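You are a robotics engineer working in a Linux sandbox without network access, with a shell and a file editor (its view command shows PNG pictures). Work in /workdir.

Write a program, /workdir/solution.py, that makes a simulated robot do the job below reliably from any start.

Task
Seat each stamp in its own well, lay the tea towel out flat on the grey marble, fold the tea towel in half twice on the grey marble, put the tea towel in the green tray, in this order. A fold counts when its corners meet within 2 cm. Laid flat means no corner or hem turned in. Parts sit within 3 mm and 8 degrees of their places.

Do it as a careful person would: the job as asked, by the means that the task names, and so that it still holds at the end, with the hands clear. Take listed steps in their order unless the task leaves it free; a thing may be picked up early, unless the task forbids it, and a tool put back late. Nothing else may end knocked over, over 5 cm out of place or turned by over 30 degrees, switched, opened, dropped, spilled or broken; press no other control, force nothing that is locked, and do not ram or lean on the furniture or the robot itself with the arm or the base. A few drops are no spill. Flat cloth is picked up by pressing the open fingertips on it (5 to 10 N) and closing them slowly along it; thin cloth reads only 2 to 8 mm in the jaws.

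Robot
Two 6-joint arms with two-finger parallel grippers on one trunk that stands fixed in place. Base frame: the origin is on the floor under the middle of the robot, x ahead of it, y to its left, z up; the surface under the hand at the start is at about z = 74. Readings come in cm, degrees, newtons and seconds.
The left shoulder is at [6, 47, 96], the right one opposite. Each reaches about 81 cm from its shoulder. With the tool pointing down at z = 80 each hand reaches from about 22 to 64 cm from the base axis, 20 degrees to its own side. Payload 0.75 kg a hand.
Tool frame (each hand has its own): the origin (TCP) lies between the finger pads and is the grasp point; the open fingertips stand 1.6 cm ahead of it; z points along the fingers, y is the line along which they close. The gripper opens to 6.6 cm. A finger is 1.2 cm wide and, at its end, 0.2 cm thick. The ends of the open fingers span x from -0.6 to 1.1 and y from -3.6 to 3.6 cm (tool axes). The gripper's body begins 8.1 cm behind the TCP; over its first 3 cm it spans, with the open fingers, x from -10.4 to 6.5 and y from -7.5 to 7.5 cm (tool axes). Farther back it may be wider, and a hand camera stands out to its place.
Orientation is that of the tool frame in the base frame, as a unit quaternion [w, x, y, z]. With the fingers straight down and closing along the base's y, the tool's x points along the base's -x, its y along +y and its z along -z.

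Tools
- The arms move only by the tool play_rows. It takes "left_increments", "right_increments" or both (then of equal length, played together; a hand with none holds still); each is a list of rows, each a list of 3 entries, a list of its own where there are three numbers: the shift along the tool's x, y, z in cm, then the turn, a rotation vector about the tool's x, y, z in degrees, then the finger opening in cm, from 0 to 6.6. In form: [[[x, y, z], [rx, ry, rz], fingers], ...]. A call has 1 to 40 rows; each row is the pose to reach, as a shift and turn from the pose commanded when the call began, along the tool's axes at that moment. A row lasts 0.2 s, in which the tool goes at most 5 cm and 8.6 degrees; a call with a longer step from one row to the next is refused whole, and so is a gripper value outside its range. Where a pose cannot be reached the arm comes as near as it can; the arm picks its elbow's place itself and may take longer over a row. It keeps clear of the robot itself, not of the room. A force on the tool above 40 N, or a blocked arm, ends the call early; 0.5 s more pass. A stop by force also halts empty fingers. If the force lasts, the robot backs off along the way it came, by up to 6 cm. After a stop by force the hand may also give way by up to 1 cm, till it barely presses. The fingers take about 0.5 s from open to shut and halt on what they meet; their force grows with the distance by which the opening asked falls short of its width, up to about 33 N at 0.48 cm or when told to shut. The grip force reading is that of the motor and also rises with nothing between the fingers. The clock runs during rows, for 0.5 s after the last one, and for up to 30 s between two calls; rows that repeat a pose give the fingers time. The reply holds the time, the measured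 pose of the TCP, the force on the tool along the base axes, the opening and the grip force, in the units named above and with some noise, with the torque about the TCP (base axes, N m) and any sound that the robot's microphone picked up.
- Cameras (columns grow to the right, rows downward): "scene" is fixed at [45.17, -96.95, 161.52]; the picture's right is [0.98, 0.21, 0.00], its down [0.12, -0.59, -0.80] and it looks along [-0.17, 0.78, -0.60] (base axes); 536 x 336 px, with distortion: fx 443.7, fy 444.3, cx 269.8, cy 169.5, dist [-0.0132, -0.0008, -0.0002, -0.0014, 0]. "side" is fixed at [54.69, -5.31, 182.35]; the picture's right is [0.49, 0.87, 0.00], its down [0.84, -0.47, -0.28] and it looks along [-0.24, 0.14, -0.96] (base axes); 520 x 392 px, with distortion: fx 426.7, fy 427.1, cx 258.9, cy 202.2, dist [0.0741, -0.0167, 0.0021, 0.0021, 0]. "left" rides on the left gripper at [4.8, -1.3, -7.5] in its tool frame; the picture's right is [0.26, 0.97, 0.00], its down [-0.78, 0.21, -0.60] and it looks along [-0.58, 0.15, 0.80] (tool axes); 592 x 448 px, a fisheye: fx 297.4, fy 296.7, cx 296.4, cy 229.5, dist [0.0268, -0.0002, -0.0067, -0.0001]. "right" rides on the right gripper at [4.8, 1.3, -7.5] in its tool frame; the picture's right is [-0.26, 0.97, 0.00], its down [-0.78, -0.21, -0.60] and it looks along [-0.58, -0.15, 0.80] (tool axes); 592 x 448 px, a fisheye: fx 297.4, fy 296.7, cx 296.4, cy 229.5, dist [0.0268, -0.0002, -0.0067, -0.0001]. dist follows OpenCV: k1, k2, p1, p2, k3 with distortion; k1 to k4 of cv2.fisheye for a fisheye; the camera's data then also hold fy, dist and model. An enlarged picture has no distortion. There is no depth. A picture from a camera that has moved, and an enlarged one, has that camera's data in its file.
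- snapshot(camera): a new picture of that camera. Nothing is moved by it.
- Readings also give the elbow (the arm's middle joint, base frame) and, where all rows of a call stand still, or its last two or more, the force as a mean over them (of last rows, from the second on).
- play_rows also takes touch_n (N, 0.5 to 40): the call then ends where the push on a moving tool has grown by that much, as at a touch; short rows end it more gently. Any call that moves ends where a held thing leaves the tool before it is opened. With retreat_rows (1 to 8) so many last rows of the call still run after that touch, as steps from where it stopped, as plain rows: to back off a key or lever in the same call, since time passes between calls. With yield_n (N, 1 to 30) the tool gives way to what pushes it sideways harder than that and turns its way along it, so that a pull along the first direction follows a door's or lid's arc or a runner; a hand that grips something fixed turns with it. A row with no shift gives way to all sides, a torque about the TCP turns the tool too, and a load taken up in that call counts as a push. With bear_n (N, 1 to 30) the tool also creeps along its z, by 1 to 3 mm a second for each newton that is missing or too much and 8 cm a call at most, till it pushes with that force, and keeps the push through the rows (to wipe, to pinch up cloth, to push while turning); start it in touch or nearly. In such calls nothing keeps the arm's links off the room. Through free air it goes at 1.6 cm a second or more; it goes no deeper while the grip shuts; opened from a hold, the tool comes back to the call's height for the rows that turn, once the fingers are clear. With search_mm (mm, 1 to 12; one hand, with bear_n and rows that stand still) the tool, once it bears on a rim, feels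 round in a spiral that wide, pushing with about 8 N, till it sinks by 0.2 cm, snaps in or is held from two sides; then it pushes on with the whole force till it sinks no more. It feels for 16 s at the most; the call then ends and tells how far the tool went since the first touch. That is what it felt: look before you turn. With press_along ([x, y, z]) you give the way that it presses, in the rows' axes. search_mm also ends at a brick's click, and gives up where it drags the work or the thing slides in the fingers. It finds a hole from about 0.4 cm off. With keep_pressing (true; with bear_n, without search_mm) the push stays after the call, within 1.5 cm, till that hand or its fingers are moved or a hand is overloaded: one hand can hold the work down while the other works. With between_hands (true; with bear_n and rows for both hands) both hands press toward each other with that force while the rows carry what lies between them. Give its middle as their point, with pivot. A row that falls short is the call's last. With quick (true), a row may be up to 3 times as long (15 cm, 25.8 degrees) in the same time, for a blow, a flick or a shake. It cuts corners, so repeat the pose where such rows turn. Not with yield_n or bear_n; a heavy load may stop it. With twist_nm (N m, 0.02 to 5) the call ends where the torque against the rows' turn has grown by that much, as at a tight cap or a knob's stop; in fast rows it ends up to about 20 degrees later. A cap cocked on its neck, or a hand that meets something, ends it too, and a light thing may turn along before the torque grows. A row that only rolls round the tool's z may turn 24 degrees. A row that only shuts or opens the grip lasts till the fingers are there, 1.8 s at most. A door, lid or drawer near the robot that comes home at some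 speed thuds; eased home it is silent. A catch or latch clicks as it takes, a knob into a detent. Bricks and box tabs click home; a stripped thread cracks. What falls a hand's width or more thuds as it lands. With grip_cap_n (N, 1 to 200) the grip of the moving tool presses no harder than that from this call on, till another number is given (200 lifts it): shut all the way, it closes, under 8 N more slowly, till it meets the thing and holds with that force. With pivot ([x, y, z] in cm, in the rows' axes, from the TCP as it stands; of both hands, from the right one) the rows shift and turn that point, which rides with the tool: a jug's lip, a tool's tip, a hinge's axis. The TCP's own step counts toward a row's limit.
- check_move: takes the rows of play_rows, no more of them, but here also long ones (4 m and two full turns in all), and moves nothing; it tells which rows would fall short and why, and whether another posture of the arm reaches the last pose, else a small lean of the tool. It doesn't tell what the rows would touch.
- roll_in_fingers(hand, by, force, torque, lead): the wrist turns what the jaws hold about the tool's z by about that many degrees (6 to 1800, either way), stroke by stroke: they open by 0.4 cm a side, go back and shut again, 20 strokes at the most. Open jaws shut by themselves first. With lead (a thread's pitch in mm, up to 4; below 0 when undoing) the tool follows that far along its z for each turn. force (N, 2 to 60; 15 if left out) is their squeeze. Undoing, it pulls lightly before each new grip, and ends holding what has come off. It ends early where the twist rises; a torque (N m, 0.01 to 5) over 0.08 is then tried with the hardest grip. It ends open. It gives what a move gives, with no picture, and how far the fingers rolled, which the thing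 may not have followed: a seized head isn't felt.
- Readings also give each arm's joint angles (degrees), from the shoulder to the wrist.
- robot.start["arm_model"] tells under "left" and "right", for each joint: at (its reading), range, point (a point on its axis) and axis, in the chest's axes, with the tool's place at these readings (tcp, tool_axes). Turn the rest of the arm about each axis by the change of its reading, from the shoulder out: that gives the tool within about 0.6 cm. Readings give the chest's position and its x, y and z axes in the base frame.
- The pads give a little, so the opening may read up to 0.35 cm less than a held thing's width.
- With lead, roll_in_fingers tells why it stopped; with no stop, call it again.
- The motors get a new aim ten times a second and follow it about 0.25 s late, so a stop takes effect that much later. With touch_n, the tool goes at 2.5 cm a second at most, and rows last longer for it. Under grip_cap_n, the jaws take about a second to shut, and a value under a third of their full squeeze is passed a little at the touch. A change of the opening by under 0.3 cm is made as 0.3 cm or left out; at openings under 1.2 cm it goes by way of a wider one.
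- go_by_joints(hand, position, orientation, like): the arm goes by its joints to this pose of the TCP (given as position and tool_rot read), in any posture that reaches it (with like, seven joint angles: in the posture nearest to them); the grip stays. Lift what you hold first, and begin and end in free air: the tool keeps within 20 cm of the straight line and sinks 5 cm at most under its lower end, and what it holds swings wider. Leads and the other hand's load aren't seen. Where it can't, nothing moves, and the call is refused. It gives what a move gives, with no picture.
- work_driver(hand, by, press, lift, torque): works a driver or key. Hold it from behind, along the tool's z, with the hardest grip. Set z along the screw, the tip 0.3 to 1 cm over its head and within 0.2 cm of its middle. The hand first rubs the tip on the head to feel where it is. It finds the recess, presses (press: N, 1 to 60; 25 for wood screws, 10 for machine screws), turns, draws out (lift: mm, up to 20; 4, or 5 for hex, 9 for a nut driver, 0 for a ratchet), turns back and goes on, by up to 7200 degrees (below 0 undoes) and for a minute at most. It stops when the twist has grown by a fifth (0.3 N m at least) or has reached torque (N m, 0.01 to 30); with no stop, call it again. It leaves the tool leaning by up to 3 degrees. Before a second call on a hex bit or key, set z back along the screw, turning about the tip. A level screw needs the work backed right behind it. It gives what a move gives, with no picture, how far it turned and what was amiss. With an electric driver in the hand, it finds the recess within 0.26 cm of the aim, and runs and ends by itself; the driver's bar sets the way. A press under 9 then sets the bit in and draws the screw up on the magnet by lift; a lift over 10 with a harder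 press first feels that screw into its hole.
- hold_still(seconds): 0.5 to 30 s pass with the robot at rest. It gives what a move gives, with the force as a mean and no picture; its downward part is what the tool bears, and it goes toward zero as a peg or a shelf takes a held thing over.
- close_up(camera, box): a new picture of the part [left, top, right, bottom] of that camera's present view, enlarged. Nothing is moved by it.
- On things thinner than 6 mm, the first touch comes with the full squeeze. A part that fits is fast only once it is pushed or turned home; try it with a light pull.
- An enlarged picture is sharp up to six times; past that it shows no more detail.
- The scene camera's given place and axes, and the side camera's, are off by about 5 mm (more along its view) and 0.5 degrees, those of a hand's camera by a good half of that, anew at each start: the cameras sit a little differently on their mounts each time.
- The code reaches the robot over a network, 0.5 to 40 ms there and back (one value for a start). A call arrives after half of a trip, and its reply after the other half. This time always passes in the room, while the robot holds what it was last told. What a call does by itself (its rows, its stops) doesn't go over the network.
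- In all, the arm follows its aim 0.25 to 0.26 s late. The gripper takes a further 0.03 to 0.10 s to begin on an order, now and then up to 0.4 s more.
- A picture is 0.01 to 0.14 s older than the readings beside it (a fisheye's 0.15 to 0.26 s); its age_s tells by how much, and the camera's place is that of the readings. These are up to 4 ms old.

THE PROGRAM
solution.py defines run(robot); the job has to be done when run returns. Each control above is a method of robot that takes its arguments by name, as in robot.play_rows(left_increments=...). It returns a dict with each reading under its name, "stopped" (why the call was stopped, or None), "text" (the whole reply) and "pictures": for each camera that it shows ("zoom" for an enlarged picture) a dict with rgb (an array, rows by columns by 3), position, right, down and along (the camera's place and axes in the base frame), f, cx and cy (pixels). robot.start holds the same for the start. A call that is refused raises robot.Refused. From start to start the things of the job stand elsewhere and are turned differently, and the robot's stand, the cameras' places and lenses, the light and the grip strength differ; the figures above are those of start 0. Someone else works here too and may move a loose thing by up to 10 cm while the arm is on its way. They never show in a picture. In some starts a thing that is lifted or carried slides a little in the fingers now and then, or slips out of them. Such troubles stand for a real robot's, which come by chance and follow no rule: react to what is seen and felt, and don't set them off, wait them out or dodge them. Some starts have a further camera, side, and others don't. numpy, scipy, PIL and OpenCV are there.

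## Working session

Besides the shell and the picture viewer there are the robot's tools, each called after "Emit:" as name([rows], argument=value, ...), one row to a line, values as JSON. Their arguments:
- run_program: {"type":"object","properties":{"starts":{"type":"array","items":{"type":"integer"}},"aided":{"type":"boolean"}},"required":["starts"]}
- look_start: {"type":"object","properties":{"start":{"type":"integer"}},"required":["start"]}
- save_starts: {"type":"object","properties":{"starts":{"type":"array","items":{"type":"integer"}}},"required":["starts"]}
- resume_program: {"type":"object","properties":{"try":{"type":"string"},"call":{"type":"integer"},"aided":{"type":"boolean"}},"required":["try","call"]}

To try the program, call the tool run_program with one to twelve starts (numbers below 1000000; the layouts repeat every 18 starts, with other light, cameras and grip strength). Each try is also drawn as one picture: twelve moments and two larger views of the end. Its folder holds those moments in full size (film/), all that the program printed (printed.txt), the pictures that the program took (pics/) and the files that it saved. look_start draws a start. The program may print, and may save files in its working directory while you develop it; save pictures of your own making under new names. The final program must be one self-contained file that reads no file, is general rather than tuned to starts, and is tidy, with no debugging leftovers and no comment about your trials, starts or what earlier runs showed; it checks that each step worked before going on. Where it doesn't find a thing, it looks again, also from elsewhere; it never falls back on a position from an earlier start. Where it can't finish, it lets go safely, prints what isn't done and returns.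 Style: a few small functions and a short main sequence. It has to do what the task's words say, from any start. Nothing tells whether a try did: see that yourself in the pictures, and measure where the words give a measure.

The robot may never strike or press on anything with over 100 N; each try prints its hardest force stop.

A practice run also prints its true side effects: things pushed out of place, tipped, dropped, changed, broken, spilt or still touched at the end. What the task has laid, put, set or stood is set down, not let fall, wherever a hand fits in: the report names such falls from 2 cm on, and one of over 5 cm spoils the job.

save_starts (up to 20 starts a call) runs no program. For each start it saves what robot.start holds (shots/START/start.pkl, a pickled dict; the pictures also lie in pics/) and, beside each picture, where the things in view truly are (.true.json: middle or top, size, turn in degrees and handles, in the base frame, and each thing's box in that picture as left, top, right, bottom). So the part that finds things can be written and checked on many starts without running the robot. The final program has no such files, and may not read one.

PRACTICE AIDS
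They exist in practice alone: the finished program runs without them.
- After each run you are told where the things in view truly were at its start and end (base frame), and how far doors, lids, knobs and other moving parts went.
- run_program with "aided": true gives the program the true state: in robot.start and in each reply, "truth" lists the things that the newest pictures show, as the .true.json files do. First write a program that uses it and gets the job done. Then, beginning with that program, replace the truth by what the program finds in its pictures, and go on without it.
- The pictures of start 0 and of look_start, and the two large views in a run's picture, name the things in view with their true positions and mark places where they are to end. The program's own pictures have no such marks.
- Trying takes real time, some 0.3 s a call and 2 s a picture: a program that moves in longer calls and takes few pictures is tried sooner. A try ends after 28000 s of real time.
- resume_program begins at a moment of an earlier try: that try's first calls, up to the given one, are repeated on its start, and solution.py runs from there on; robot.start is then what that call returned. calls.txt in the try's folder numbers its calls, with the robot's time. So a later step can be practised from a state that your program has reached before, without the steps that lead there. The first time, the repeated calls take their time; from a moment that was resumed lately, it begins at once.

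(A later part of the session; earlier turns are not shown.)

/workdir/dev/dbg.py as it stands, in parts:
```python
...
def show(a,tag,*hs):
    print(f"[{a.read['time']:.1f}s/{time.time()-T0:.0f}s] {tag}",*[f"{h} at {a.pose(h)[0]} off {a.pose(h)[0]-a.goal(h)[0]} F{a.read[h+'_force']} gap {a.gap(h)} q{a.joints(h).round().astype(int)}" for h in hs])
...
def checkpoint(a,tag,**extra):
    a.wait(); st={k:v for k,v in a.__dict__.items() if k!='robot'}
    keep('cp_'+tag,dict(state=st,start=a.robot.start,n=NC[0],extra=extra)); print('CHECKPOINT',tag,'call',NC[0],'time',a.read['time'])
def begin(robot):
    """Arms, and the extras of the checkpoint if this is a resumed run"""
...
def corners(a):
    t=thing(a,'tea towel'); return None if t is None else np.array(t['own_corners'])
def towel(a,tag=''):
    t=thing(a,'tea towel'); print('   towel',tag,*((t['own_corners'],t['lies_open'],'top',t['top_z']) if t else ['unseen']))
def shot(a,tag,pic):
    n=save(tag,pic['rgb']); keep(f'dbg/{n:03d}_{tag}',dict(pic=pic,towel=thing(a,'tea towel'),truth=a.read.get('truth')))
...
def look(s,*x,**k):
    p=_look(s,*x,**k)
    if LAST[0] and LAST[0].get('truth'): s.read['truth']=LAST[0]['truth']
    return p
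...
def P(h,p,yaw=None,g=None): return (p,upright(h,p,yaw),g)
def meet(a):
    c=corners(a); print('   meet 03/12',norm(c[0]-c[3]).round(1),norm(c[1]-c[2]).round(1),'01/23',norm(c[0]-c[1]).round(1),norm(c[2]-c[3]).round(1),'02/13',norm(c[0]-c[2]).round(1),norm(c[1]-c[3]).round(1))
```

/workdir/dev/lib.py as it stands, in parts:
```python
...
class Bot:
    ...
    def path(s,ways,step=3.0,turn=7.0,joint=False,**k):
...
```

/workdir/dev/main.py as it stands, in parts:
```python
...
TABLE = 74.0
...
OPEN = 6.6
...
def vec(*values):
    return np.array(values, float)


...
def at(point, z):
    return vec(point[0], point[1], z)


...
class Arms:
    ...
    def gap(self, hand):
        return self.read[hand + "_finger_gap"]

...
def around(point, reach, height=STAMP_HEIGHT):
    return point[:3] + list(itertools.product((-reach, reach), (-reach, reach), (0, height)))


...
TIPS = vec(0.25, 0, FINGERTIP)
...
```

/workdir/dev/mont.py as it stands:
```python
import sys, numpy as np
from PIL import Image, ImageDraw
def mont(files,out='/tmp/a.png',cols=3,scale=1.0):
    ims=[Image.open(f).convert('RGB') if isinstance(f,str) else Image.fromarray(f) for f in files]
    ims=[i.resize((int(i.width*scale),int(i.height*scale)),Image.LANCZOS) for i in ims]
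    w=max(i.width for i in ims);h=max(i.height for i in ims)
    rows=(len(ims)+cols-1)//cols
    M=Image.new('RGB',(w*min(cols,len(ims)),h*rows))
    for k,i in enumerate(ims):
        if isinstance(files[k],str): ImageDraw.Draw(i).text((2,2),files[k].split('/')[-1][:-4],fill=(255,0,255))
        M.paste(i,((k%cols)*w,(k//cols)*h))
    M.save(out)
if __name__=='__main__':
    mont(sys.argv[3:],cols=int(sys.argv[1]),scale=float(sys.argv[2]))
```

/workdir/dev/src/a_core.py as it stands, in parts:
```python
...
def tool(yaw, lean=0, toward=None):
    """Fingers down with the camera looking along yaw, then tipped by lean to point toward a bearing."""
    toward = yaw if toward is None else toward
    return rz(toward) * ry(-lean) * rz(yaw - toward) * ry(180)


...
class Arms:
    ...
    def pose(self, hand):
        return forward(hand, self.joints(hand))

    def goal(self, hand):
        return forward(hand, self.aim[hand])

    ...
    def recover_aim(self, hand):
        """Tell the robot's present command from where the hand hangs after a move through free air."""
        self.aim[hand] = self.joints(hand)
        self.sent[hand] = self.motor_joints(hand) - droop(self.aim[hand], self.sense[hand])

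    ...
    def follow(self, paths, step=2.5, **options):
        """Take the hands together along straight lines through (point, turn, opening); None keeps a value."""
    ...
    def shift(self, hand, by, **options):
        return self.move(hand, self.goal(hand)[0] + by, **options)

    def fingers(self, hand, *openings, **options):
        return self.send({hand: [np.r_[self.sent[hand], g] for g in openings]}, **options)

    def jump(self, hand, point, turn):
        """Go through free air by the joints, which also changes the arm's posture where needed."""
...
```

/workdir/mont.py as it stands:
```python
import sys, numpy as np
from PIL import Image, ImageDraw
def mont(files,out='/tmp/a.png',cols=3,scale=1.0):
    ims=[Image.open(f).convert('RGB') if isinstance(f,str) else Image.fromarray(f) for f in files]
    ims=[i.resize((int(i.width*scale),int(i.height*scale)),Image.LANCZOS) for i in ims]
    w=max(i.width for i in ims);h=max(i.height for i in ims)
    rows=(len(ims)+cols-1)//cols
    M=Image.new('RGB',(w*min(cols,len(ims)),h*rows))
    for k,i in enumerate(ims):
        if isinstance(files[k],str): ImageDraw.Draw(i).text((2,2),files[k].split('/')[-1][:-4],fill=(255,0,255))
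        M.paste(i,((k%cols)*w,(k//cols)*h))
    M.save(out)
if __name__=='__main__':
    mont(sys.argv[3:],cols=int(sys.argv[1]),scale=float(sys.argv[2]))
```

Emit:
resume_program(try="035_start13", call=142, aided=true)

```text
start 13: the program ran to its end; ended at 281 s after 15 calls; force stops 0; side effects: none; picture: runs/036_start13/film.png
truly, at the start (base frame, cm): round biscuit stamp middle [28.0, -28.7, 77.2], turned -90.0 degrees; square biscuit stamp middle [34.5, -14.3, 77.2], turned -65.0 degrees; six-sided biscuit stamp middle [40.4, -13.6, 77.2], turned 109.0 degrees; oval biscuit stamp middle [34.5, -21.5, 77.2], turned -40.0 degrees; three-sided biscuit stamp middle [35.0, -29.1, 77.2], turned -125.0 degrees; diamond biscuit stamp middle [28.0, -14.3, 77.2], turned -120.0 degrees; oblong biscuit stamp middle [40.7, -21.5, 77.2], turned -80.0 degrees; tea towel middle [41.3, 16.9, 75.7], its own corners [[40.6, 2.8, 74.1], [47.1, 16.2, 74.1], [35.8, 28.5, 74.1], [44.8, 20.7, 77.6]], 21% lying open; grey marble top [41.0, 15.0, 74.0], turned -90.0 degrees; towel tray top [40.9, 48.0, 74.4], turned -95.0 degrees; drying board middle [40.5, -21.5, 74.5], turned -90.0 degrees; green tray middle [40.9, 48.0, 75.1], turned -95.0 degrees; stamp holder middle [50.8, -21.5, 75.8], turned -90.0 degrees; skinning box front clip middle [37.0, -35.1, 74.6], turned to 0.0 degrees (shut 0.0, open 90.0)
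truly, at the end (base frame, cm): round biscuit stamp middle [28.0, -28.7, 77.2], turned -90.0 degrees; square biscuit stamp middle [34.5, -14.3, 77.2], turned -65.0 degrees; six-sided biscuit stamp middle [40.4, -13.6, 77.2], turned 109.0 degrees; oval biscuit stamp middle [34.5, -21.5, 77.2], turned -40.0 degrees; three-sided biscuit stamp middle [35.0, -29.1, 77.2], turned -125.0 degrees; diamond biscuit stamp middle [28.0, -14.3, 77.2], turned -120.0 degrees; oblong biscuit stamp middle [40.7, -21.5, 77.2], turned -80.0 degrees; tea towel middle [37.7, 20.6, 75.0], its own corners [[48.1, 11.4, 75.8], [42.0, 13.2, 74.1], [46.4, 12.5, 74.1], [46.1, 13.8, 74.1]], 25% lying open; grey marble top [41.0, 15.0, 74.0], turned -90.0 degrees; towel tray top [40.9, 48.0, 74.4], turned -95.0 degrees; grid middle [30.5, -64.0, 76.4], turned -90.0 degrees; skinning box back clip middle [37.0, -49.9, 74.6], turned to 0.0 degrees (shut 0.0, open 90.0); skinning box right clip middle [26.7, -42.5, 74.6], turned to 0.0 degrees (shut 0.0, open 90.0); green tray middle [40.9, 48.0, 75.1], turned -95.0 degrees; skinning box lid middle [37.0, -42.5, 75.7], turned -180.0 degrees; skinning box middle [46.0, -64.0, 77.5], turned -90.0 degrees
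truly, parts that move: skinning box front clip turns from 0 (shut) to 90 (open) degrees: 0 at the start, 0 to 0 on the way, 0 at the end; skinning box back clip turns from 0 (shut) to 90 (open) degrees: 0 at the start, 0 to 0 on the way, 0 at the end; skinning box right clip turns from 0 (shut) to 90 (open) degrees: 0 at the start, 0 to 0 on the way, 0 at the end; skinning box left clip turns from 0 (shut) to 90 (open) degrees: 0 at the start, 0 to 0 on the way, 0 at the end
```

Emit:
resume_program(try="035_start13", call=142, aided=true)

```text
start 13: the program ran to its end; ended at 283 s after 15 calls; force stops 0; side effects: none; picture: runs/037_start13/film.png
truly, at the start (base frame, cm): round biscuit stamp middle [28.0, -28.7, 77.2], turned -90.0 degrees; square biscuit stamp middle [34.5, -14.3, 77.2], turned -65.0 degrees; six-sided biscuit stamp middle [40.4, -13.6, 77.2], turned 109.0 degrees; oval biscuit stamp middle [34.5, -21.5, 77.2], turned -40.0 degrees; three-sided biscuit stamp middle [35.0, -29.1, 77.2], turned -125.0 degrees; diamond biscuit stamp middle [28.0, -14.3, 77.2], turned -120.0 degrees; oblong biscuit stamp middle [40.7, -21.5, 77.2], turned -80.0 degrees; tea towel middle [41.3, 16.9, 75.7], its own corners [[40.6, 2.8, 74.1], [47.1, 16.2, 74.1], [35.8, 28.5, 74.1], [44.8, 20.7, 77.6]], 21% lying open; grey marble top [41.0, 15.0, 74.0], turned -90.0 degrees; towel tray top [40.9, 48.0, 74.4], turned -95.0 degrees; drying board middle [40.5, -21.5, 74.5], turned -90.0 degrees; green tray middle [40.9, 48.0, 75.1], turned -95.0 degrees; stamp holder middle [50.8, -21.5, 75.8], turned -90.0 degrees; skinning box front clip middle [37.0, -35.1, 74.6], turned to 0.0 degrees (shut 0.0, open 90.0)
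truly, at the end (base frame, cm): round biscuit stamp middle [28.0, -28.7, 77.2], turned -90.0 degrees; square biscuit stamp middle [34.5, -14.3, 77.2], turned -65.0 degrees; six-sided biscuit stamp middle [40.4, -13.6, 77.2], turned 109.0 degrees; oval biscuit stamp middle [34.5, -21.5, 77.2], turned -40.0 degrees; three-sided biscuit stamp middle [35.0, -29.1, 77.2], turned -125.0 degrees; diamond biscuit stamp middle [28.0, -14.3, 77.2], turned -120.0 degrees; oblong biscuit stamp middle [40.7, -21.5, 77.2], turned -80.0 degrees; tea towel middle [36.4, 20.5, 74.8], its own corners [[47.3, 13.3, 75.9], [44.9, 17.5, 74.1], [46.2, 13.1, 74.1], [47.5, 12.5, 74.4]], 26% lying open; grey marble top [41.0, 15.0, 74.0], turned -90.0 degrees; towel tray top [40.9, 48.0, 74.4], turned -95.0 degrees; grid middle [30.5, -64.0, 76.4], turned -90.0 degrees; skinning box back clip middle [37.0, -49.9, 74.6], turned to 0.0 degrees (shut 0.0, open 90.0); skinning box right clip middle [26.7, -42.5, 74.6], turned to 0.0 degrees (shut 0.0, open 90.0); green tray middle [40.9, 48.0, 75.1], turned -95.0 degrees; skinning box lid middle [37.0, -42.5, 75.7], turned -180.0 degrees; skinning box middle [46.0, -64.0, 77.5], turned -90.0 degrees
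truly, parts that move: skinning box front clip turns from 0 (shut) to 90 (open) degrees: 0 at the start, 0 to 0 on the way, 0 at the end; skinning box back clip turns from 0 (shut) to 90 (open) degrees: 0 at the start, 0 to 0 on the way, 0 at the end; skinning box right clip turns from 0 (shut) to 90 (open) degrees: 0 at the start, 0 to 0 on the way, 0 at the end
```

Emit:
resume_program(try="035_start13", call=142, aided=true)

```text
start 13: the program ran to its end; ended at 276 s after 15 calls; force stops 0; side effects: none; picture: runs/038_start13/film.png
truly, at the start (base frame, cm): round biscuit stamp middle [28.0, -28.7, 77.2], turned -90.0 degrees; square biscuit stamp middle [34.5, -14.3, 77.2], turned -65.0 degrees; six-sided biscuit stamp middle [40.4, -13.6, 77.2], turned 109.0 degrees; oval biscuit stamp middle [34.5, -21.5, 77.2], turned -40.0 degrees; three-sided biscuit stamp middle [35.0, -29.1, 77.2], turned -125.0 degrees; diamond biscuit stamp middle [28.0, -14.3, 77.2], turned -120.0 degrees; oblong biscuit stamp middle [40.7, -21.5, 77.2], turned -80.0 degrees; tea towel middle [41.3, 16.9, 75.7], its own corners [[40.6, 2.8, 74.1], [47.1, 16.2, 74.1], [35.8, 28.5, 74.1], [44.8, 20.7, 77.6]], 21% lying open; grey marble top [41.0, 15.0, 74.0], turned -90.0 degrees; towel tray top [40.9, 48.0, 74.4], turned -95.0 degrees; drying board middle [40.5, -21.5, 74.5], turned -90.0 degrees; green tray middle [40.9, 48.0, 75.1], turned -95.0 degrees; stamp holder middle [50.8, -21.5, 75.8], turned -90.0 degrees; skinning box front clip middle [37.0, -35.1, 74.6], turned to 0.0 degrees (shut 0.0, open 90.0)
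truly, at the end (base frame, cm): round biscuit stamp middle [28.0, -28.7, 77.2], turned -90.0 degrees; square biscuit stamp middle [34.5, -14.3, 77.2], turned -65.0 degrees; six-sided biscuit stamp middle [40.4, -13.6, 77.2], turned 109.0 degrees; oval biscuit stamp middle [34.5, -21.5, 77.2], turned -40.0 degrees; three-sided biscuit stamp middle [35.0, -29.1, 77.2], turned -125.0 degrees; diamond biscuit stamp middle [28.0, -14.3, 77.2], turned -120.0 degrees; oblong biscuit stamp middle [40.7, -21.5, 77.2], turned -80.0 degrees; tea towel middle [32.6, 12.1, 74.3], its own corners [[39.1, 33.6, 75.8], [40.5, -9.4, 74.6], [39.8, -9.9, 74.4], [39.5, 33.8, 74.1]], 48% lying open; grey marble top [41.0, 15.0, 74.0], turned -90.0 degrees; towel tray top [40.9, 48.0, 74.4], turned -95.0 degrees; grid middle [30.5, -64.0, 76.4], turned -90.0 degrees; skinning box back clip middle [37.0, -49.9, 74.6], turned to 0.0 degrees (shut 0.0, open 90.0); skinning box right clip middle [26.7, -42.5, 74.6], turned to 0.0 degrees (shut 0.0, open 90.0); green tray middle [40.9, 48.0, 75.1], turned -95.0 degrees; skinning box lid middle [37.0, -42.5, 75.7], turned -180.0 degrees; skinning box middle [46.0, -64.0, 77.5], turned -90.0 degrees
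truly, parts that move: skinning box front clip turns from 0 (shut) to 90 (open) degrees: 0 at the start, 0 to 0 on the way, 0 at the end; skinning box back clip turns from 0 (shut) to 90 (open) degrees: 0 at the start, 0 to 0 on the way, 0 at the end; skinning box right clip turns from 0 (shut) to 90 (open) degrees: 0 at the start, 0 to 0 on the way, 0 at the end
```

```bash
cd /workdir; cat runs/03[678]_start13/log.txt | cut -c1-170; python3 dev/mont.py 3 1 runs/03[678]_start13/pics/*scene.png runs/03[678]_start13/dbg/*.jpg
```

```text
resumed /workdir/runs/035_start13/cp_fold1.pkl
VARIANT 0 02:38:04
[251.2s/174s] pressed left at [32.76 13.   75.87] off [0. 0. 0.] F[-7.0, 7.8, 14.2] gap 4.03 q[ 52  35 101   0  44  53]
[259.3s/222s] closed left at [32.78 12.98 75.87] off [0. 0. 0.] F[0.0, 1.7, 10.5] gap 0.3 q[ 52  35 101   0  44  53]
[260.3s/226s] up left at [32.79 13.02 78.67] off [0. 0. 0.] F[-1.2, 0.3, -7.4] gap 0.28 q[ 52  31 100   0  48  53]
   towel  [[41.9, 14.6, 79.7], [39.9, 9.5, 78.5], [40.2, 12.1, 78.3], [41.2, 13.5, 79.0]] 0.07 top 100.4
   meet 03/12 1.5 2.6 01/23 5.6 1.9 02/13 3.3 4.2
[264.0s/251s] hang left at [ 32.89  13.1  100.62] off [ 0.1   0.08 -0.05] F[1.2, -1.1, -6.0] gap 0.28 q[52 15 81  0 84 52]
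CHECKPOINT hang2 call 151 time 265.0
   towel  [[48.1, 11.4, 75.8], [42.0, 13.2, 74.1], [46.4, 12.5, 74.1], [46.1, 13.8, 74.1]] 0.25 top 77.0
   towel  [[48.1, 11.4, 75.8], [42.0, 13.2, 74.1], [46.4, 12.5, 74.1], [46.1, 13.8, 74.1]] 0.25 top 77.1
   meet 03/12 3.6 4.5 01/23 6.6 1.3 02/13 2.6 4.1
CHECKPOINT fold2 call 157 time 281.5
resumed /workdir/runs/035_start13/cp_fold1.pkl
VARIANT 1 02:41:43
[251.2s/14s] pressed left at [32.78 12.95 75.87] off [0. 0. 0.] F[-3.3, 2.2, 17.6] gap 5.91 q[ 52  35 101   0  44  53]
[260.8s/81s] closed left at [32.91 12.78 75.87] off [0. 0. 0.] F[-1.4, 0.2, 14.5] gap 0.62 q[ 52  35 100   0  44  53]
[261.7s/90s] up left at [32.87 12.94 78.29] off [0. 0. 0.] F[0.4, -1.2, -7.5] gap 0.3 q[ 52  32 100   0  47  53]
   towel  [[37.7, 17.9, 79.6], [38.9, 11.5, 78.8], [40.3, 15.6, 79.1], [38.6, 17.0, 79.2]] 0.07 top 101.1
   meet 03/12 1.3 4.3 01/23 6.6 2.2 02/13 3.5 5.5
[265.4s/114s] hang left at [ 32.98  12.92 100.19] off [ 0.11 -0.02 -0.1 ] F[0.1, -0.9, -5.9] gap 0.3 q[52 15 81  0 83 53]
CHECKPOINT hang2 call 151 time 266.4
   towel  [[47.2, 13.3, 75.9], [44.9, 17.5, 74.1], [46.2, 13.1, 74.1], [47.5, 12.5, 74.4]] 0.24 top 78.8
   towel  [[47.3, 13.3, 75.9], [44.9, 17.5, 74.1], [46.2, 13.1, 74.1], [47.5, 12.5, 74.4]] 0.26 top 76.5
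   meet 03/12 1.7 4.6 01/23 5.2 1.5 02/13 2.1 5.6
CHECKPOINT fold2 call 157 time 282.9
resumed /workdir/runs/035_start13/cp_fold1.pkl
VARIANT 2 02:46:02
[251.2s/15s] pressed left at [32.83 12.93 75.87] off [0. 0. 0.] F[-5.1, 5.0, 17.7] gap 2.51 q[ 52  35 101   0  44  52]
[253.8s/27s] closed left at [32.94 12.9  75.85] off [0. 0. 0.] F[-4.5, 4.7, 14.5] gap 0.0 q[ 52  35 100   0  44  52]
[254.7s/31s] up left at [32.91 13.02 78.36] off [0. 0. 0.] F[-0.9, 0.2, -7.3] gap 0.0 q[ 52  32 100   0  47  52]
   towel  [[39.1, 33.6, 75.8], [40.5, -9.4, 74.6], [39.8, -9.9, 74.4], [39.5, 33.8, 74.1]] 0.48 top 76.2
   meet 03/12 1.8 0.9 01/23 43.0 43.7 02/13 43.5 43.2
[258.4s/37s] hang left at [ 32.93  12.93 100.33] off [ 0.03 -0.09 -0.03] F[1.6, -0.9, -5.6] gap 0.0 q[52 15 81  0 83 53]
CHECKPOINT hang2 call 151 time 259.4
   towel  [[39.1, 33.6, 75.8], [40.5, -9.4, 74.6], [39.8, -9.9, 74.4], [39.5, 33.8, 74.1]] 0.48 top 76.2
   towel  [[39.1, 33.6, 75.8], [40.5, -9.4, 74.6], [39.8, -9.9, 74.4], [39.5, 33.8, 74.1]] 0.48 top 76.2
   meet 03/12 1.8 0.9 01/23 43.0 43.7 02/13 43.5 43.2
CHECKPOINT fold2 call 157 time 275.9
```

View /tmp/a.png

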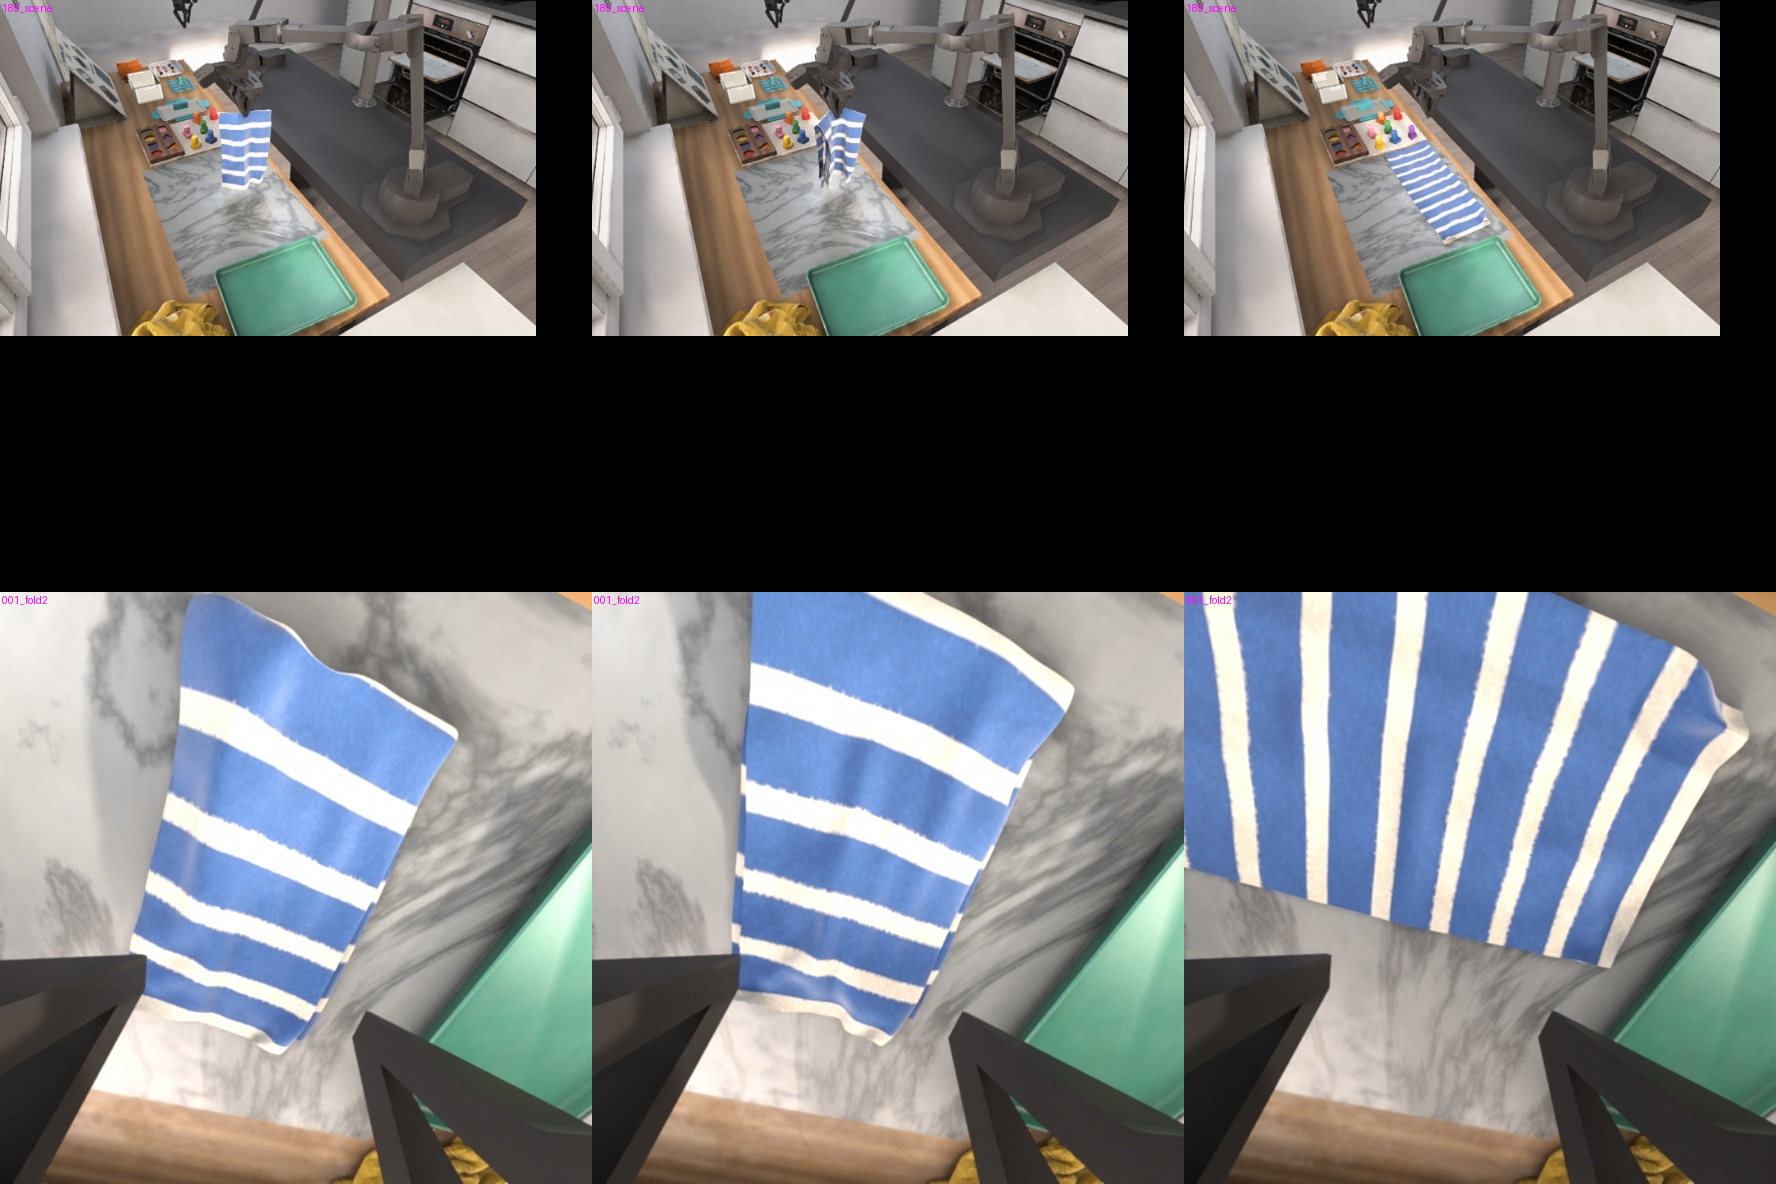

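```bash
cd /workdir
cat > solution.py <<'E'
import sys; sys.path.insert(0,'/workdir/dev')
from dbg import *
def run(robot):
    a,cp=begin(robot); yc=cp['yc']
    h='left'; c=corners(a)[0]
    def peek(tag):
        p=vec(33,c[1]-4,80); a.follow({h:[(at(a.goal(h)[0],83),None,None),(p,tool(0,42),OPEN)]}); shot(a,tag,a.look(h,around(c-[0,0,1.8],4,2.5))); towel(a,tag)
    a.jump(h,vec(33,c[1]-4,86),tool(0,42)); peek('before')
    # press flat
    s=c[:2]-[0.8,0.8]; turn=tool(0)
    a.follow({h:[(at(s,82),turn,0),(at(s,76.3)-turn.apply(TIPS*[1,0,0]),None,None)]},step=1.5); a.fingers(h,*[0]*8,bear_n=4); show(a,'pressed',h); towel(a)
    a.shift(h,vec(0,0,5)); a.recover_aim(h); towel(a,'after press')
    peek('pressed')
    c=corners(a)[0]; s=c[:2]-[3,3]
    a.follow({h:[(at(s,82),turn,0),(at(s,76.1),None,None),(at(s+[4,4],76.1),None,None),(at(s+[4,4],82),None,None)]},step=0.7); towel(a,'after stroke')
    peek('stroked')
E
```

```text
(no output)
```

Emit:
resume_program(try="035_start13", call=142, aided=true)

```text
start 13: the program ran to its end; ended at 270 s after 14 calls; force stops 0; side effects: none; picture: runs/039_start13/film.png
truly, at the start (base frame, cm): round biscuit stamp middle [28.0, -28.7, 77.2], turned -90.0 degrees; square biscuit stamp middle [34.5, -14.3, 77.2], turned -65.0 degrees; six-sided biscuit stamp middle [40.4, -13.6, 77.2], turned 109.0 degrees; oval biscuit stamp middle [34.5, -21.5, 77.2], turned -40.0 degrees; three-sided biscuit stamp middle [35.0, -29.1, 77.2], turned -125.0 degrees; diamond biscuit stamp middle [28.0, -14.3, 77.2], turned -120.0 degrees; oblong biscuit stamp middle [40.7, -21.5, 77.2], turned -80.0 degrees; tea towel middle [41.3, 16.9, 75.7], its own corners [[40.6, 2.8, 74.1], [47.1, 16.2,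 74.1], [35.8, 28.5, 74.1], [44.8, 20.7, 77.6]], 21% lying open; grey marble top [41.0, 15.0, 74.0], turned -90.0 degrees; towel tray top [40.9, 48.0, 74.4], turned -95.0 degrees; drying board middle [40.5, -21.5, 74.5], turned -90.0 degrees; green tray middle [40.9, 48.0, 75.1], turned -95.0 degrees; stamp holder middle [50.8, -21.5, 75.8], turned -90.0 degrees; skinning box front clip middle [37.0, -35.1, 74.6], turned to 0.0 degrees (shut 0.0, open 90.0)
truly, at the end (base frame, cm): round biscuit stamp middle [28.0, -28.7, 77.2], turned -90.0 degrees; square biscuit stamp middle [34.5, -14.3, 77.2], turned -65.0 degrees; six-sided biscuit stamp middle [40.4, -13.6, 77.2], turned 109.0 degrees; oval biscuit stamp middle [34.5, -21.5, 77.2], turned -40.0 degrees; three-sided biscuit stamp middle [35.0, -29.1, 77.2], turned -125.0 degrees; diamond biscuit stamp middle [28.0, -14.3, 77.2], turned -120.0 degrees; oblong biscuit stamp middle [40.7, -21.5, 77.2], turned -80.0 degrees; tea towel middle [32.6, 13.2, 74.2], its own corners [[39.4, 35.3, 75.6], [40.4, -8.5, 74.6], [39.8, -9.0, 74.5], [39.7, 35.2, 74.1]], 49% lying open; grey marble top [41.0, 15.0, 74.0], turned -90.0 degrees; towel tray top [40.9, 48.0, 74.4], turned -95.0 degrees; green tray middle [40.9, 48.0, 75.1], turned -95.0 degrees; grid middle [30.5, -64.0, 76.4], turned -90.0 degrees; skinning box back clip middle [37.0, -49.9, 74.6], turned to 0.0 degrees (shut 0.0, open 90.0); skinning box right clip middle [26.7, -42.5, 74.6], turned to 0.0 degrees (shut 0.0, open 90.0); skinning box lid middle [37.0, -42.5, 75.7], turned -180.0 degrees; skinning box middle [46.0, -64.0, 77.5], turned -90.0 degrees
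truly, parts that move: skinning box front clip turns from 0 (shut) to 90 (open) degrees: 0 at the start, 0 to 0 on the way, 0 at the end; skinning box back clip turns from 0 (shut) to 90 (open) degrees: 0 at the start, 0 to 0 on the way, 0 at the end; skinning box right clip turns from 0 (shut) to 90 (open) degrees: 0 at the start, 0 to 0 on the way, 0 at the end
```

```bash
cd /workdir; cat runs/039_start13/log.txt | cut -c1-170; python3 dev/mont.py 3 1 runs/039_start13/dbg/*.jpg
```

```text
resumed /workdir/runs/035_start13/cp_fold1.pkl
   towel before [[39.2, 35.0, 75.9], [40.4, -8.5, 74.6], [39.8, -9.0, 74.5], [39.5, 35.2, 74.1]] 0.49 top 76.2
[255.4s/18s] pressed left at [39.05 34.01 75.87] off [0. 0. 0.] F[-5.3, 0.6, 8.6] gap 0.0 q[ 22  25 120   0  34  22]
   towel  [[39.4, 35.7, 74.3], [40.4, -8.5, 74.6], [39.8, -9.0, 74.5], [39.8, 35.2, 74.0]] 0.49 top 76.2
   towel after press [[39.4, 35.2, 75.5], [40.4, -8.5, 74.6], [39.8, -9.0, 74.5], [39.7, 35.2, 74.1]] 0.49 top 76.2
   towel pressed [[39.4, 35.2, 75.5], [40.4, -8.5, 74.6], [39.8, -9.0, 74.5], [39.7, 35.2, 74.1]] 0.49 top 76.2
   towel after stroke [[39.4, 35.3, 75.6], [40.4, -8.5, 74.6], [39.8, -9.0, 74.5], [39.7, 35.2, 74.1]] 0.49 top 76.2
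   towel stroked [[39.4, 35.3, 75.6], [40.4, -8.5, 74.6], [39.8, -9.0, 74.5], [39.7, 35.2, 74.1]] 0.49 top 76.2
```

View /tmp/a.png

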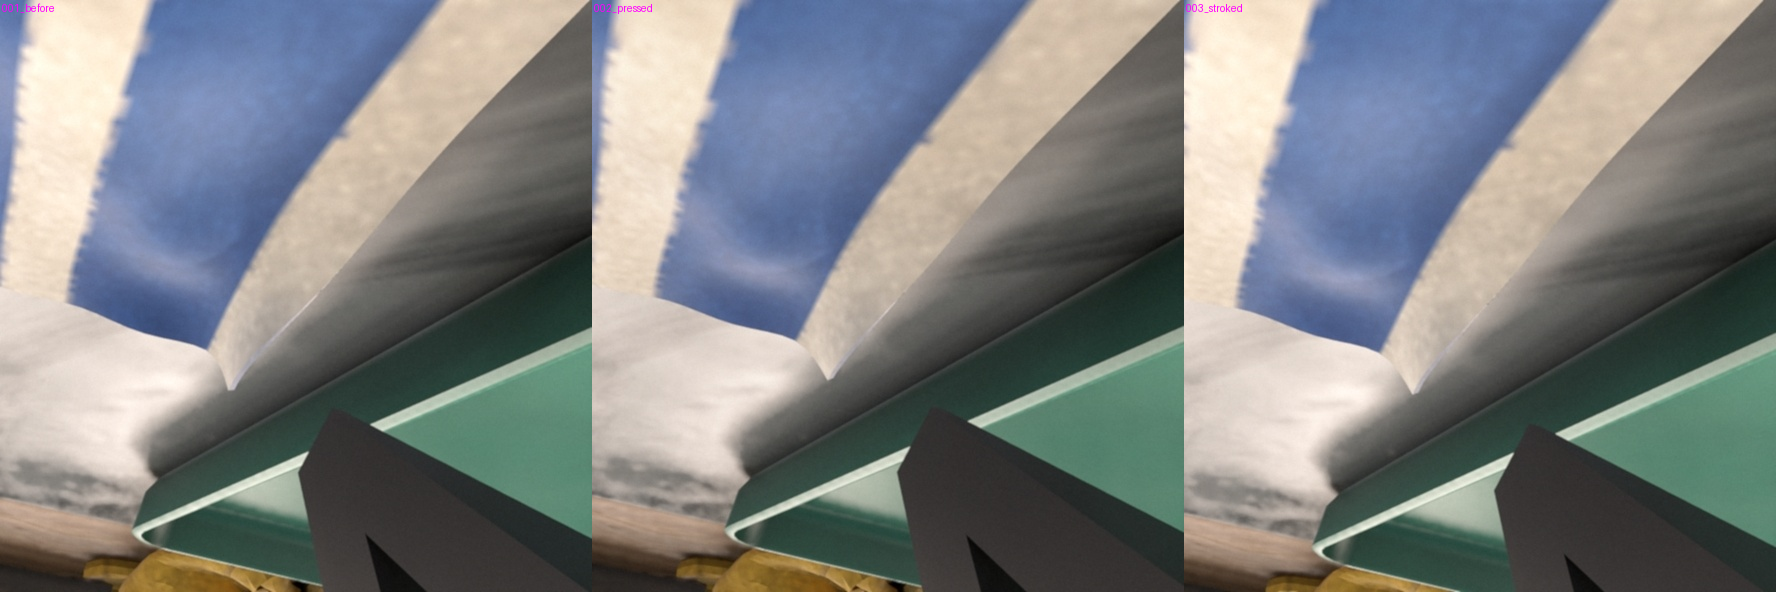

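```bash
cd /workdir
cat > solution.py <<'E'
import sys; sys.path.insert(0,'/workdir/dev')
from dbg import *
def pinch2(a,h,spot,turn,width,force):
    point = at(spot, TABLE + 0.8) - turn.apply(TIPS)
    a.follow({h: [(point + [0, 0, 4], turn, width), (point, None, None)]}, step=1.5)
    down = turn.inv().apply([0, 0, -1]).tolist()
    a.fingers(h, *[width] * 5, bear_n=force, press_along=down)
    for _ in range(3):
        g=a.gap(h); ok=a.fingers(h, g/2, 0, 0, bear_n=force, press_along=down)
        if ok: break
def run(robot):
    a,cp=begin(robot); yc=cp['yc']; h='left'
    if cp['tag']=='hang2':
        y=yc+3
        a.follow({h:[P(h,vec(24,y,101),-90),P(h,vec(16,y,100),-90),P(h,vec(16,y,91),-90),P(h,vec(22,y,88),-90)]},step=1.8); towel(a); a.robot.snapshot(camera='scene')
        a.follow({h:[P(h,vec(36,y,80),-90),P(h,vec(48,y,77.4),-90)]},step=1.5); towel(a); meet(a)
        a.follow({h:[(None,None,2.5),(None,None,2.5),(None,None,2.5),(a.goal(h)[0]+[1,0,6],None,None)]},step=1); towel(a); meet(a)
        a.follow({h:[P(h,vec(38,y,95),0,OPEN)]}); shot(a,'fold2',a.look(h,around(vec(37,y,74),14,1))); checkpoint(a,'fold2',yc=yc)
        return
    a.jump(h,vec(27,28,85),tool(-90))
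    for y,d,o in ((29,0.7,1.2),(22,1.2,1.2),(15,1.7,1.2),(8,1.2,2.5)):
        c=corners(a); x=np.interp(y,c[[1,0],1],c[[1,0],0]); spot=vec(x+(d-o)/2,y)
        pinch2(a,h,spot,tool(-90),d+o,6); a.shift(h,vec(0,0,3)); a.recover_aim(h); show(a,f'd {d} o {o}',h)
        shot(a,f'd{d}',a.look(h,around(a.pose(h)[0]-[0,0,3],2.5,4)))
        a.follow({h:[(at(spot+[-0.5,0],76.6),None,None),(None,None,2.5),(None,None,2.5),(at(spot,81),None,None)]},step=1); towel(a)
E
```

```text
(no output)
```

Emit:
resume_program(try="036_start13", call=151, aided=true)

```text
start 13: the program ran to its end; ended at 283 s after 8 calls; force stops 0; side effects: none; picture: runs/040_start13/film.png
truly, at the start (base frame, cm): round biscuit stamp middle [28.0, -28.7, 77.2], turned -90.0 degrees; square biscuit stamp middle [34.5, -14.3, 77.2], turned -65.0 degrees; six-sided biscuit stamp middle [40.4, -13.6, 77.2], turned 109.0 degrees; oval biscuit stamp middle [34.5, -21.5, 77.2], turned -40.0 degrees; three-sided biscuit stamp middle [35.0, -29.1, 77.2], turned -125.0 degrees; diamond biscuit stamp middle [28.0, -14.3, 77.2], turned -120.0 degrees; oblong biscuit stamp middle [40.7, -21.5, 77.2], turned -80.0 degrees; tea towel middle [41.3, 16.9, 75.7], its own corners [[40.6, 2.8, 74.1], [47.1, 16.2, 74.1], [35.8, 28.5, 74.1], [44.8, 20.7, 77.6]], 21% lying open; grey marble top [41.0, 15.0, 74.0], turned -90.0 degrees; towel tray top [40.9, 48.0, 74.4], turned -95.0 degrees; drying board middle [40.5, -21.5, 74.5], turned -90.0 degrees; green tray middle [40.9, 48.0, 75.1], turned -95.0 degrees; stamp holder middle [50.8, -21.5, 75.8], turned -90.0 degrees; skinning box front clip middle [37.0, -35.1, 74.6], turned to 0.0 degrees (shut 0.0, open 90.0)
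truly, at the end (base frame, cm): round biscuit stamp middle [28.0, -28.7, 77.2], turned -90.0 degrees; square biscuit stamp middle [34.5, -14.3, 77.2], turned -65.0 degrees; six-sided biscuit stamp middle [40.4, -13.6, 77.2], turned 109.0 degrees; oval biscuit stamp middle [34.5, -21.5, 77.2], turned -40.0 degrees; three-sided biscuit stamp middle [35.0, -29.1, 77.2], turned -125.0 degrees; diamond biscuit stamp middle [28.0, -14.3, 77.2], turned -120.0 degrees; oblong biscuit stamp middle [40.7, -21.5, 77.2], turned -80.0 degrees; tea towel middle [39.1, 17.6, 74.5], its own corners [[30.0, 8.3, 74.1], [28.9, 10.7, 74.8], [29.1, 9.6, 75.2], [29.9, 8.6, 74.3]], 26% lying open; grey marble top [41.0, 15.0, 74.0], turned -90.0 degrees; towel tray top [40.9, 48.0, 74.4], turned -95.0 degrees; grid middle [30.5, -64.0, 76.4], turned -90.0 degrees; skinning box back clip middle [37.0, -49.9, 74.6], turned to 0.0 degrees (shut 0.0, open 90.0); skinning box right clip middle [26.7, -42.5, 74.6], turned to 0.0 degrees (shut 0.0, open 90.0); skinning box lid middle [37.0, -42.5, 75.7], turned -180.0 degrees; skinning box middle [46.0, -64.0, 77.5], turned -90.0 degrees; green tray middle [40.9, 48.0, 75.1], turned -95.0 degrees
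truly, parts that move: skinning box front clip turns from 0 (shut) to 90 (open) degrees: 0 at the start, 0 to 0 on the way, 0 at the end; skinning box back clip turns from 0 (shut) to 90 (open) degrees: 0 at the start, 0 to 0 on the way, 0 at the end; skinning box right clip turns from 0 (shut) to 90 (open) degrees: 0 at the start, 0 to 0 on the way, 0 at the end
```

Emit:
resume_program(try="032_start13", call=122, aided=true)

```text
start 13: the program ran to its end; ended at 247 s after 33 calls; force stops 0; side effects: none; picture: runs/041_start13/film.png
truly, at the start (base frame, cm): round biscuit stamp middle [28.0, -28.7, 77.2], turned -90.0 degrees; square biscuit stamp middle [34.5, -14.3, 77.2], turned -65.0 degrees; six-sided biscuit stamp middle [40.4, -13.6, 77.2], turned 109.0 degrees; oval biscuit stamp middle [34.5, -21.5, 77.2], turned -40.0 degrees; three-sided biscuit stamp middle [35.0, -29.1, 77.2], turned -125.0 degrees; diamond biscuit stamp middle [28.0, -14.3, 77.2], turned -120.0 degrees; oblong biscuit stamp middle [40.7, -21.5, 77.2], turned -80.0 degrees; tea towel middle [41.3, 16.9, 75.7], its own corners [[40.6, 2.8, 74.1], [47.1, 16.2, 74.1], [35.8, 28.5, 74.1], [44.8, 20.7, 77.6]], 21% lying open; grey marble top [41.0, 15.0, 74.0], turned -90.0 degrees; towel tray top [40.9, 48.0, 74.4], turned -95.0 degrees; drying board middle [40.5, -21.5, 74.5], turned -90.0 degrees; green tray middle [40.9, 48.0, 75.1], turned -95.0 degrees; stamp holder middle [50.8, -21.5, 75.8], turned -90.0 degrees; skinning box front clip middle [37.0, -35.1, 74.6], turned to 0.0 degrees (shut 0.0, open 90.0)
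truly, at the end (base frame, cm): round biscuit stamp middle [28.0, -28.7, 77.2], turned -90.0 degrees; square biscuit stamp middle [34.5, -14.3, 77.2], turned -65.0 degrees; six-sided biscuit stamp middle [40.4, -13.6, 77.2], turned 109.0 degrees; oval biscuit stamp middle [34.5, -21.5, 77.2], turned -40.0 degrees; three-sided biscuit stamp middle [35.0, -29.1, 77.2], turned -125.0 degrees; diamond biscuit stamp middle [28.0, -14.3, 77.2], turned -120.0 degrees; oblong biscuit stamp middle [40.7, -21.5, 77.2], turned -80.0 degrees; tea towel middle [38.8, 13.9, 74.2], its own corners [[23.2, 34.6, 74.2], [23.3, -7.3, 74.3], [51.1, -8.2, 74.5], [49.3, 35.1, 74.5]], 89% lying open; grey marble top [41.0, 15.0, 74.0], turned -90.0 degrees; towel tray top [40.9, 48.0, 74.4], turned -95.0 degrees; grid middle [30.5, -64.0, 76.4], turned -90.0 degrees; skinning box back clip middle [37.0, -49.9, 74.6], turned to 0.0 degrees (shut 0.0, open 90.0); skinning box right clip middle [26.7, -42.5, 74.6], turned to 0.0 degrees (shut 0.0, open 90.0); skinning box lid middle [37.0, -42.5, 75.7], turned -180.0 degrees; skinning box middle [46.0, -64.0, 77.5], turned -90.0 degrees; drying board middle [40.5, -21.5, 74.5], turned -90.0 degrees
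truly, parts that move: skinning box front clip turns from 0 (shut) to 90 (open) degrees: 0 at the start, 0 to 0 on the way, 0 at the end; skinning box right clip turns from 0 (shut) to 90 (open) degrees: 0 at the start, 0 to 0 on the way, 0 at the end; skinning box left clip turns from 0 (shut) to 90 (open) degrees: 0 at the start, 0 to 0 on the way, 0 at the end; skinning box back clip turns from 0 (shut) to 90 (open) degrees: 0 at the start, 0 to 0 on the way, 0 at the end
```

```bash
cd /workdir; cat runs/04[01]_start13/log.txt | cut -c1-170; python3 dev/mont.py 3 0.8 runs/040_start13/pics/*scene.png runs/04[01]_start13/dbg/*.jpg
```

```text
resumed /workdir/runs/036_start13/cp_hang2.pkl
   towel  [[20.9, 8.8, 67.5], [17.3, 11.8, 66.1], [17.1, 10.6, 66.2], [19.7, 9.3, 66.7]] 0.08 top 87.6
   towel  [[29.9, 8.3, 74.1], [28.9, 10.7, 74.7], [29.1, 9.6, 75.2], [29.9, 8.6, 74.3]] 0.25 top 78.5
   meet 03/12 0.4 1.2 01/23 2.7 1.6 02/13 1.9 2.4
   towel  [[30.0, 8.3, 74.1], [28.9, 10.7, 74.8], [29.1, 9.6, 75.2], [29.9, 8.6, 74.3]] 0.26 top 76.8
   meet 03/12 0.4 1.2 01/23 2.7 1.6 02/13 1.9 2.4
CHECKPOINT fold2 call 159 time 283.4
resumed /workdir/runs/032_start13/cp_flat.pkl
[206.8s/57s] d 0.7 o 1.2 left at [25.41 28.66 78.58] off [0. 0. 0.] F[-1.0, 0.4, -8.9] gap 0.0 q[ 43  11 139   0  30 -47]
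   towel  [[25.3, 35.9, 74.1], [25.1, -8.3, 74.3], [52.7, -8.5, 74.3], [51.2, 35.2, 74.5]] 0.91 top 75.6
   note: 213.6 play_rows ["left hand out of reach, approached as far as the arm can: row 1 (row 1: the arm would meet the robot's body; short by 0.0 cm and 0.0 degrees)"]
   note: 214.9 play_rows ["left hand out of reach, approached as far as the arm can: row 3 (row 3: the arm would meet the robot's body; short by 0.0 cm and 0.0 degrees)"]
   note: 215.6 play_rows ["left hand out of reach, approached as far as the arm can: row 1 (row 1: the arm would meet the robot's body; short by 0.0 cm and 0.0 degrees)"]
   note: 216.3 play_rows ["left hand out of reach, approached as far as the arm can: row 1 (row 1: the arm would meet the robot's body; short by 0.0 cm and 0.0 degrees)"]
[217.2s/71s] d 1.2 o 1.2 left at [25.11 21.66 78.91] off [0. 0. 0.] F[0.8, 1.1, -9.1] gap 0.0 q[ 53  16 128   0  36 -37]
   towel  [[25.3, 35.9, 74.1], [25.1, -8.3, 74.3], [52.7, -8.5, 74.3], [51.2, 35.2, 74.5]] 0.91 top 75.6
[232.2s/107s] d 1.7 o 1.2 left at [25.39 14.59 78.69] off [0. 0. 0.] F[-1.3, 0.4, -7.7] gap 0.18 q[ 59  24 114   0  41 -31]
   towel  [[23.2, 34.6, 74.2], [23.3, -7.3, 74.3], [51.1, -8.2, 74.5], [49.3, 35.1, 74.5]] 0.89 top 75.6
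   note: 239.0 play_rows ["left hand out of reach, approached as far as the arm can: row 1 (row 1: the arm would meet the robot's body; short by 0.0 cm and 0.0 degrees)"]
   note: 240.5 play_rows ["left hand out of reach, approached as far as the arm can: row 3 (row 3: the arm would meet the robot's body; short by 0.0 cm and 0.0 degrees)"]
   note: 241.2 play_rows ["left hand out of reach, approached as far as the arm can: row 1 (row 1: the arm would meet the robot's body; short by 0.0 cm and 0.0 degrees)"]
   note: 242.0 play_rows ["left hand out of reach, approached as far as the arm can: row 1 (row 1: the arm would meet the robot's body; short by 0.0 cm and 0.0 degrees)"]
[242.9s/127s] d 1.2 o 2.5 left at [22.57  7.73 79.41] off [0. 0. 0.] F[-0.3, 1.9, -7.8] gap 0.0 q[ 67  30 102   0  48 -22]
   towel  [[23.2, 34.6, 74.2], [23.3, -7.3, 74.3], [51.1, -8.2, 74.5], [49.3, 35.1, 74.5]] 0.89 top 75.6
```

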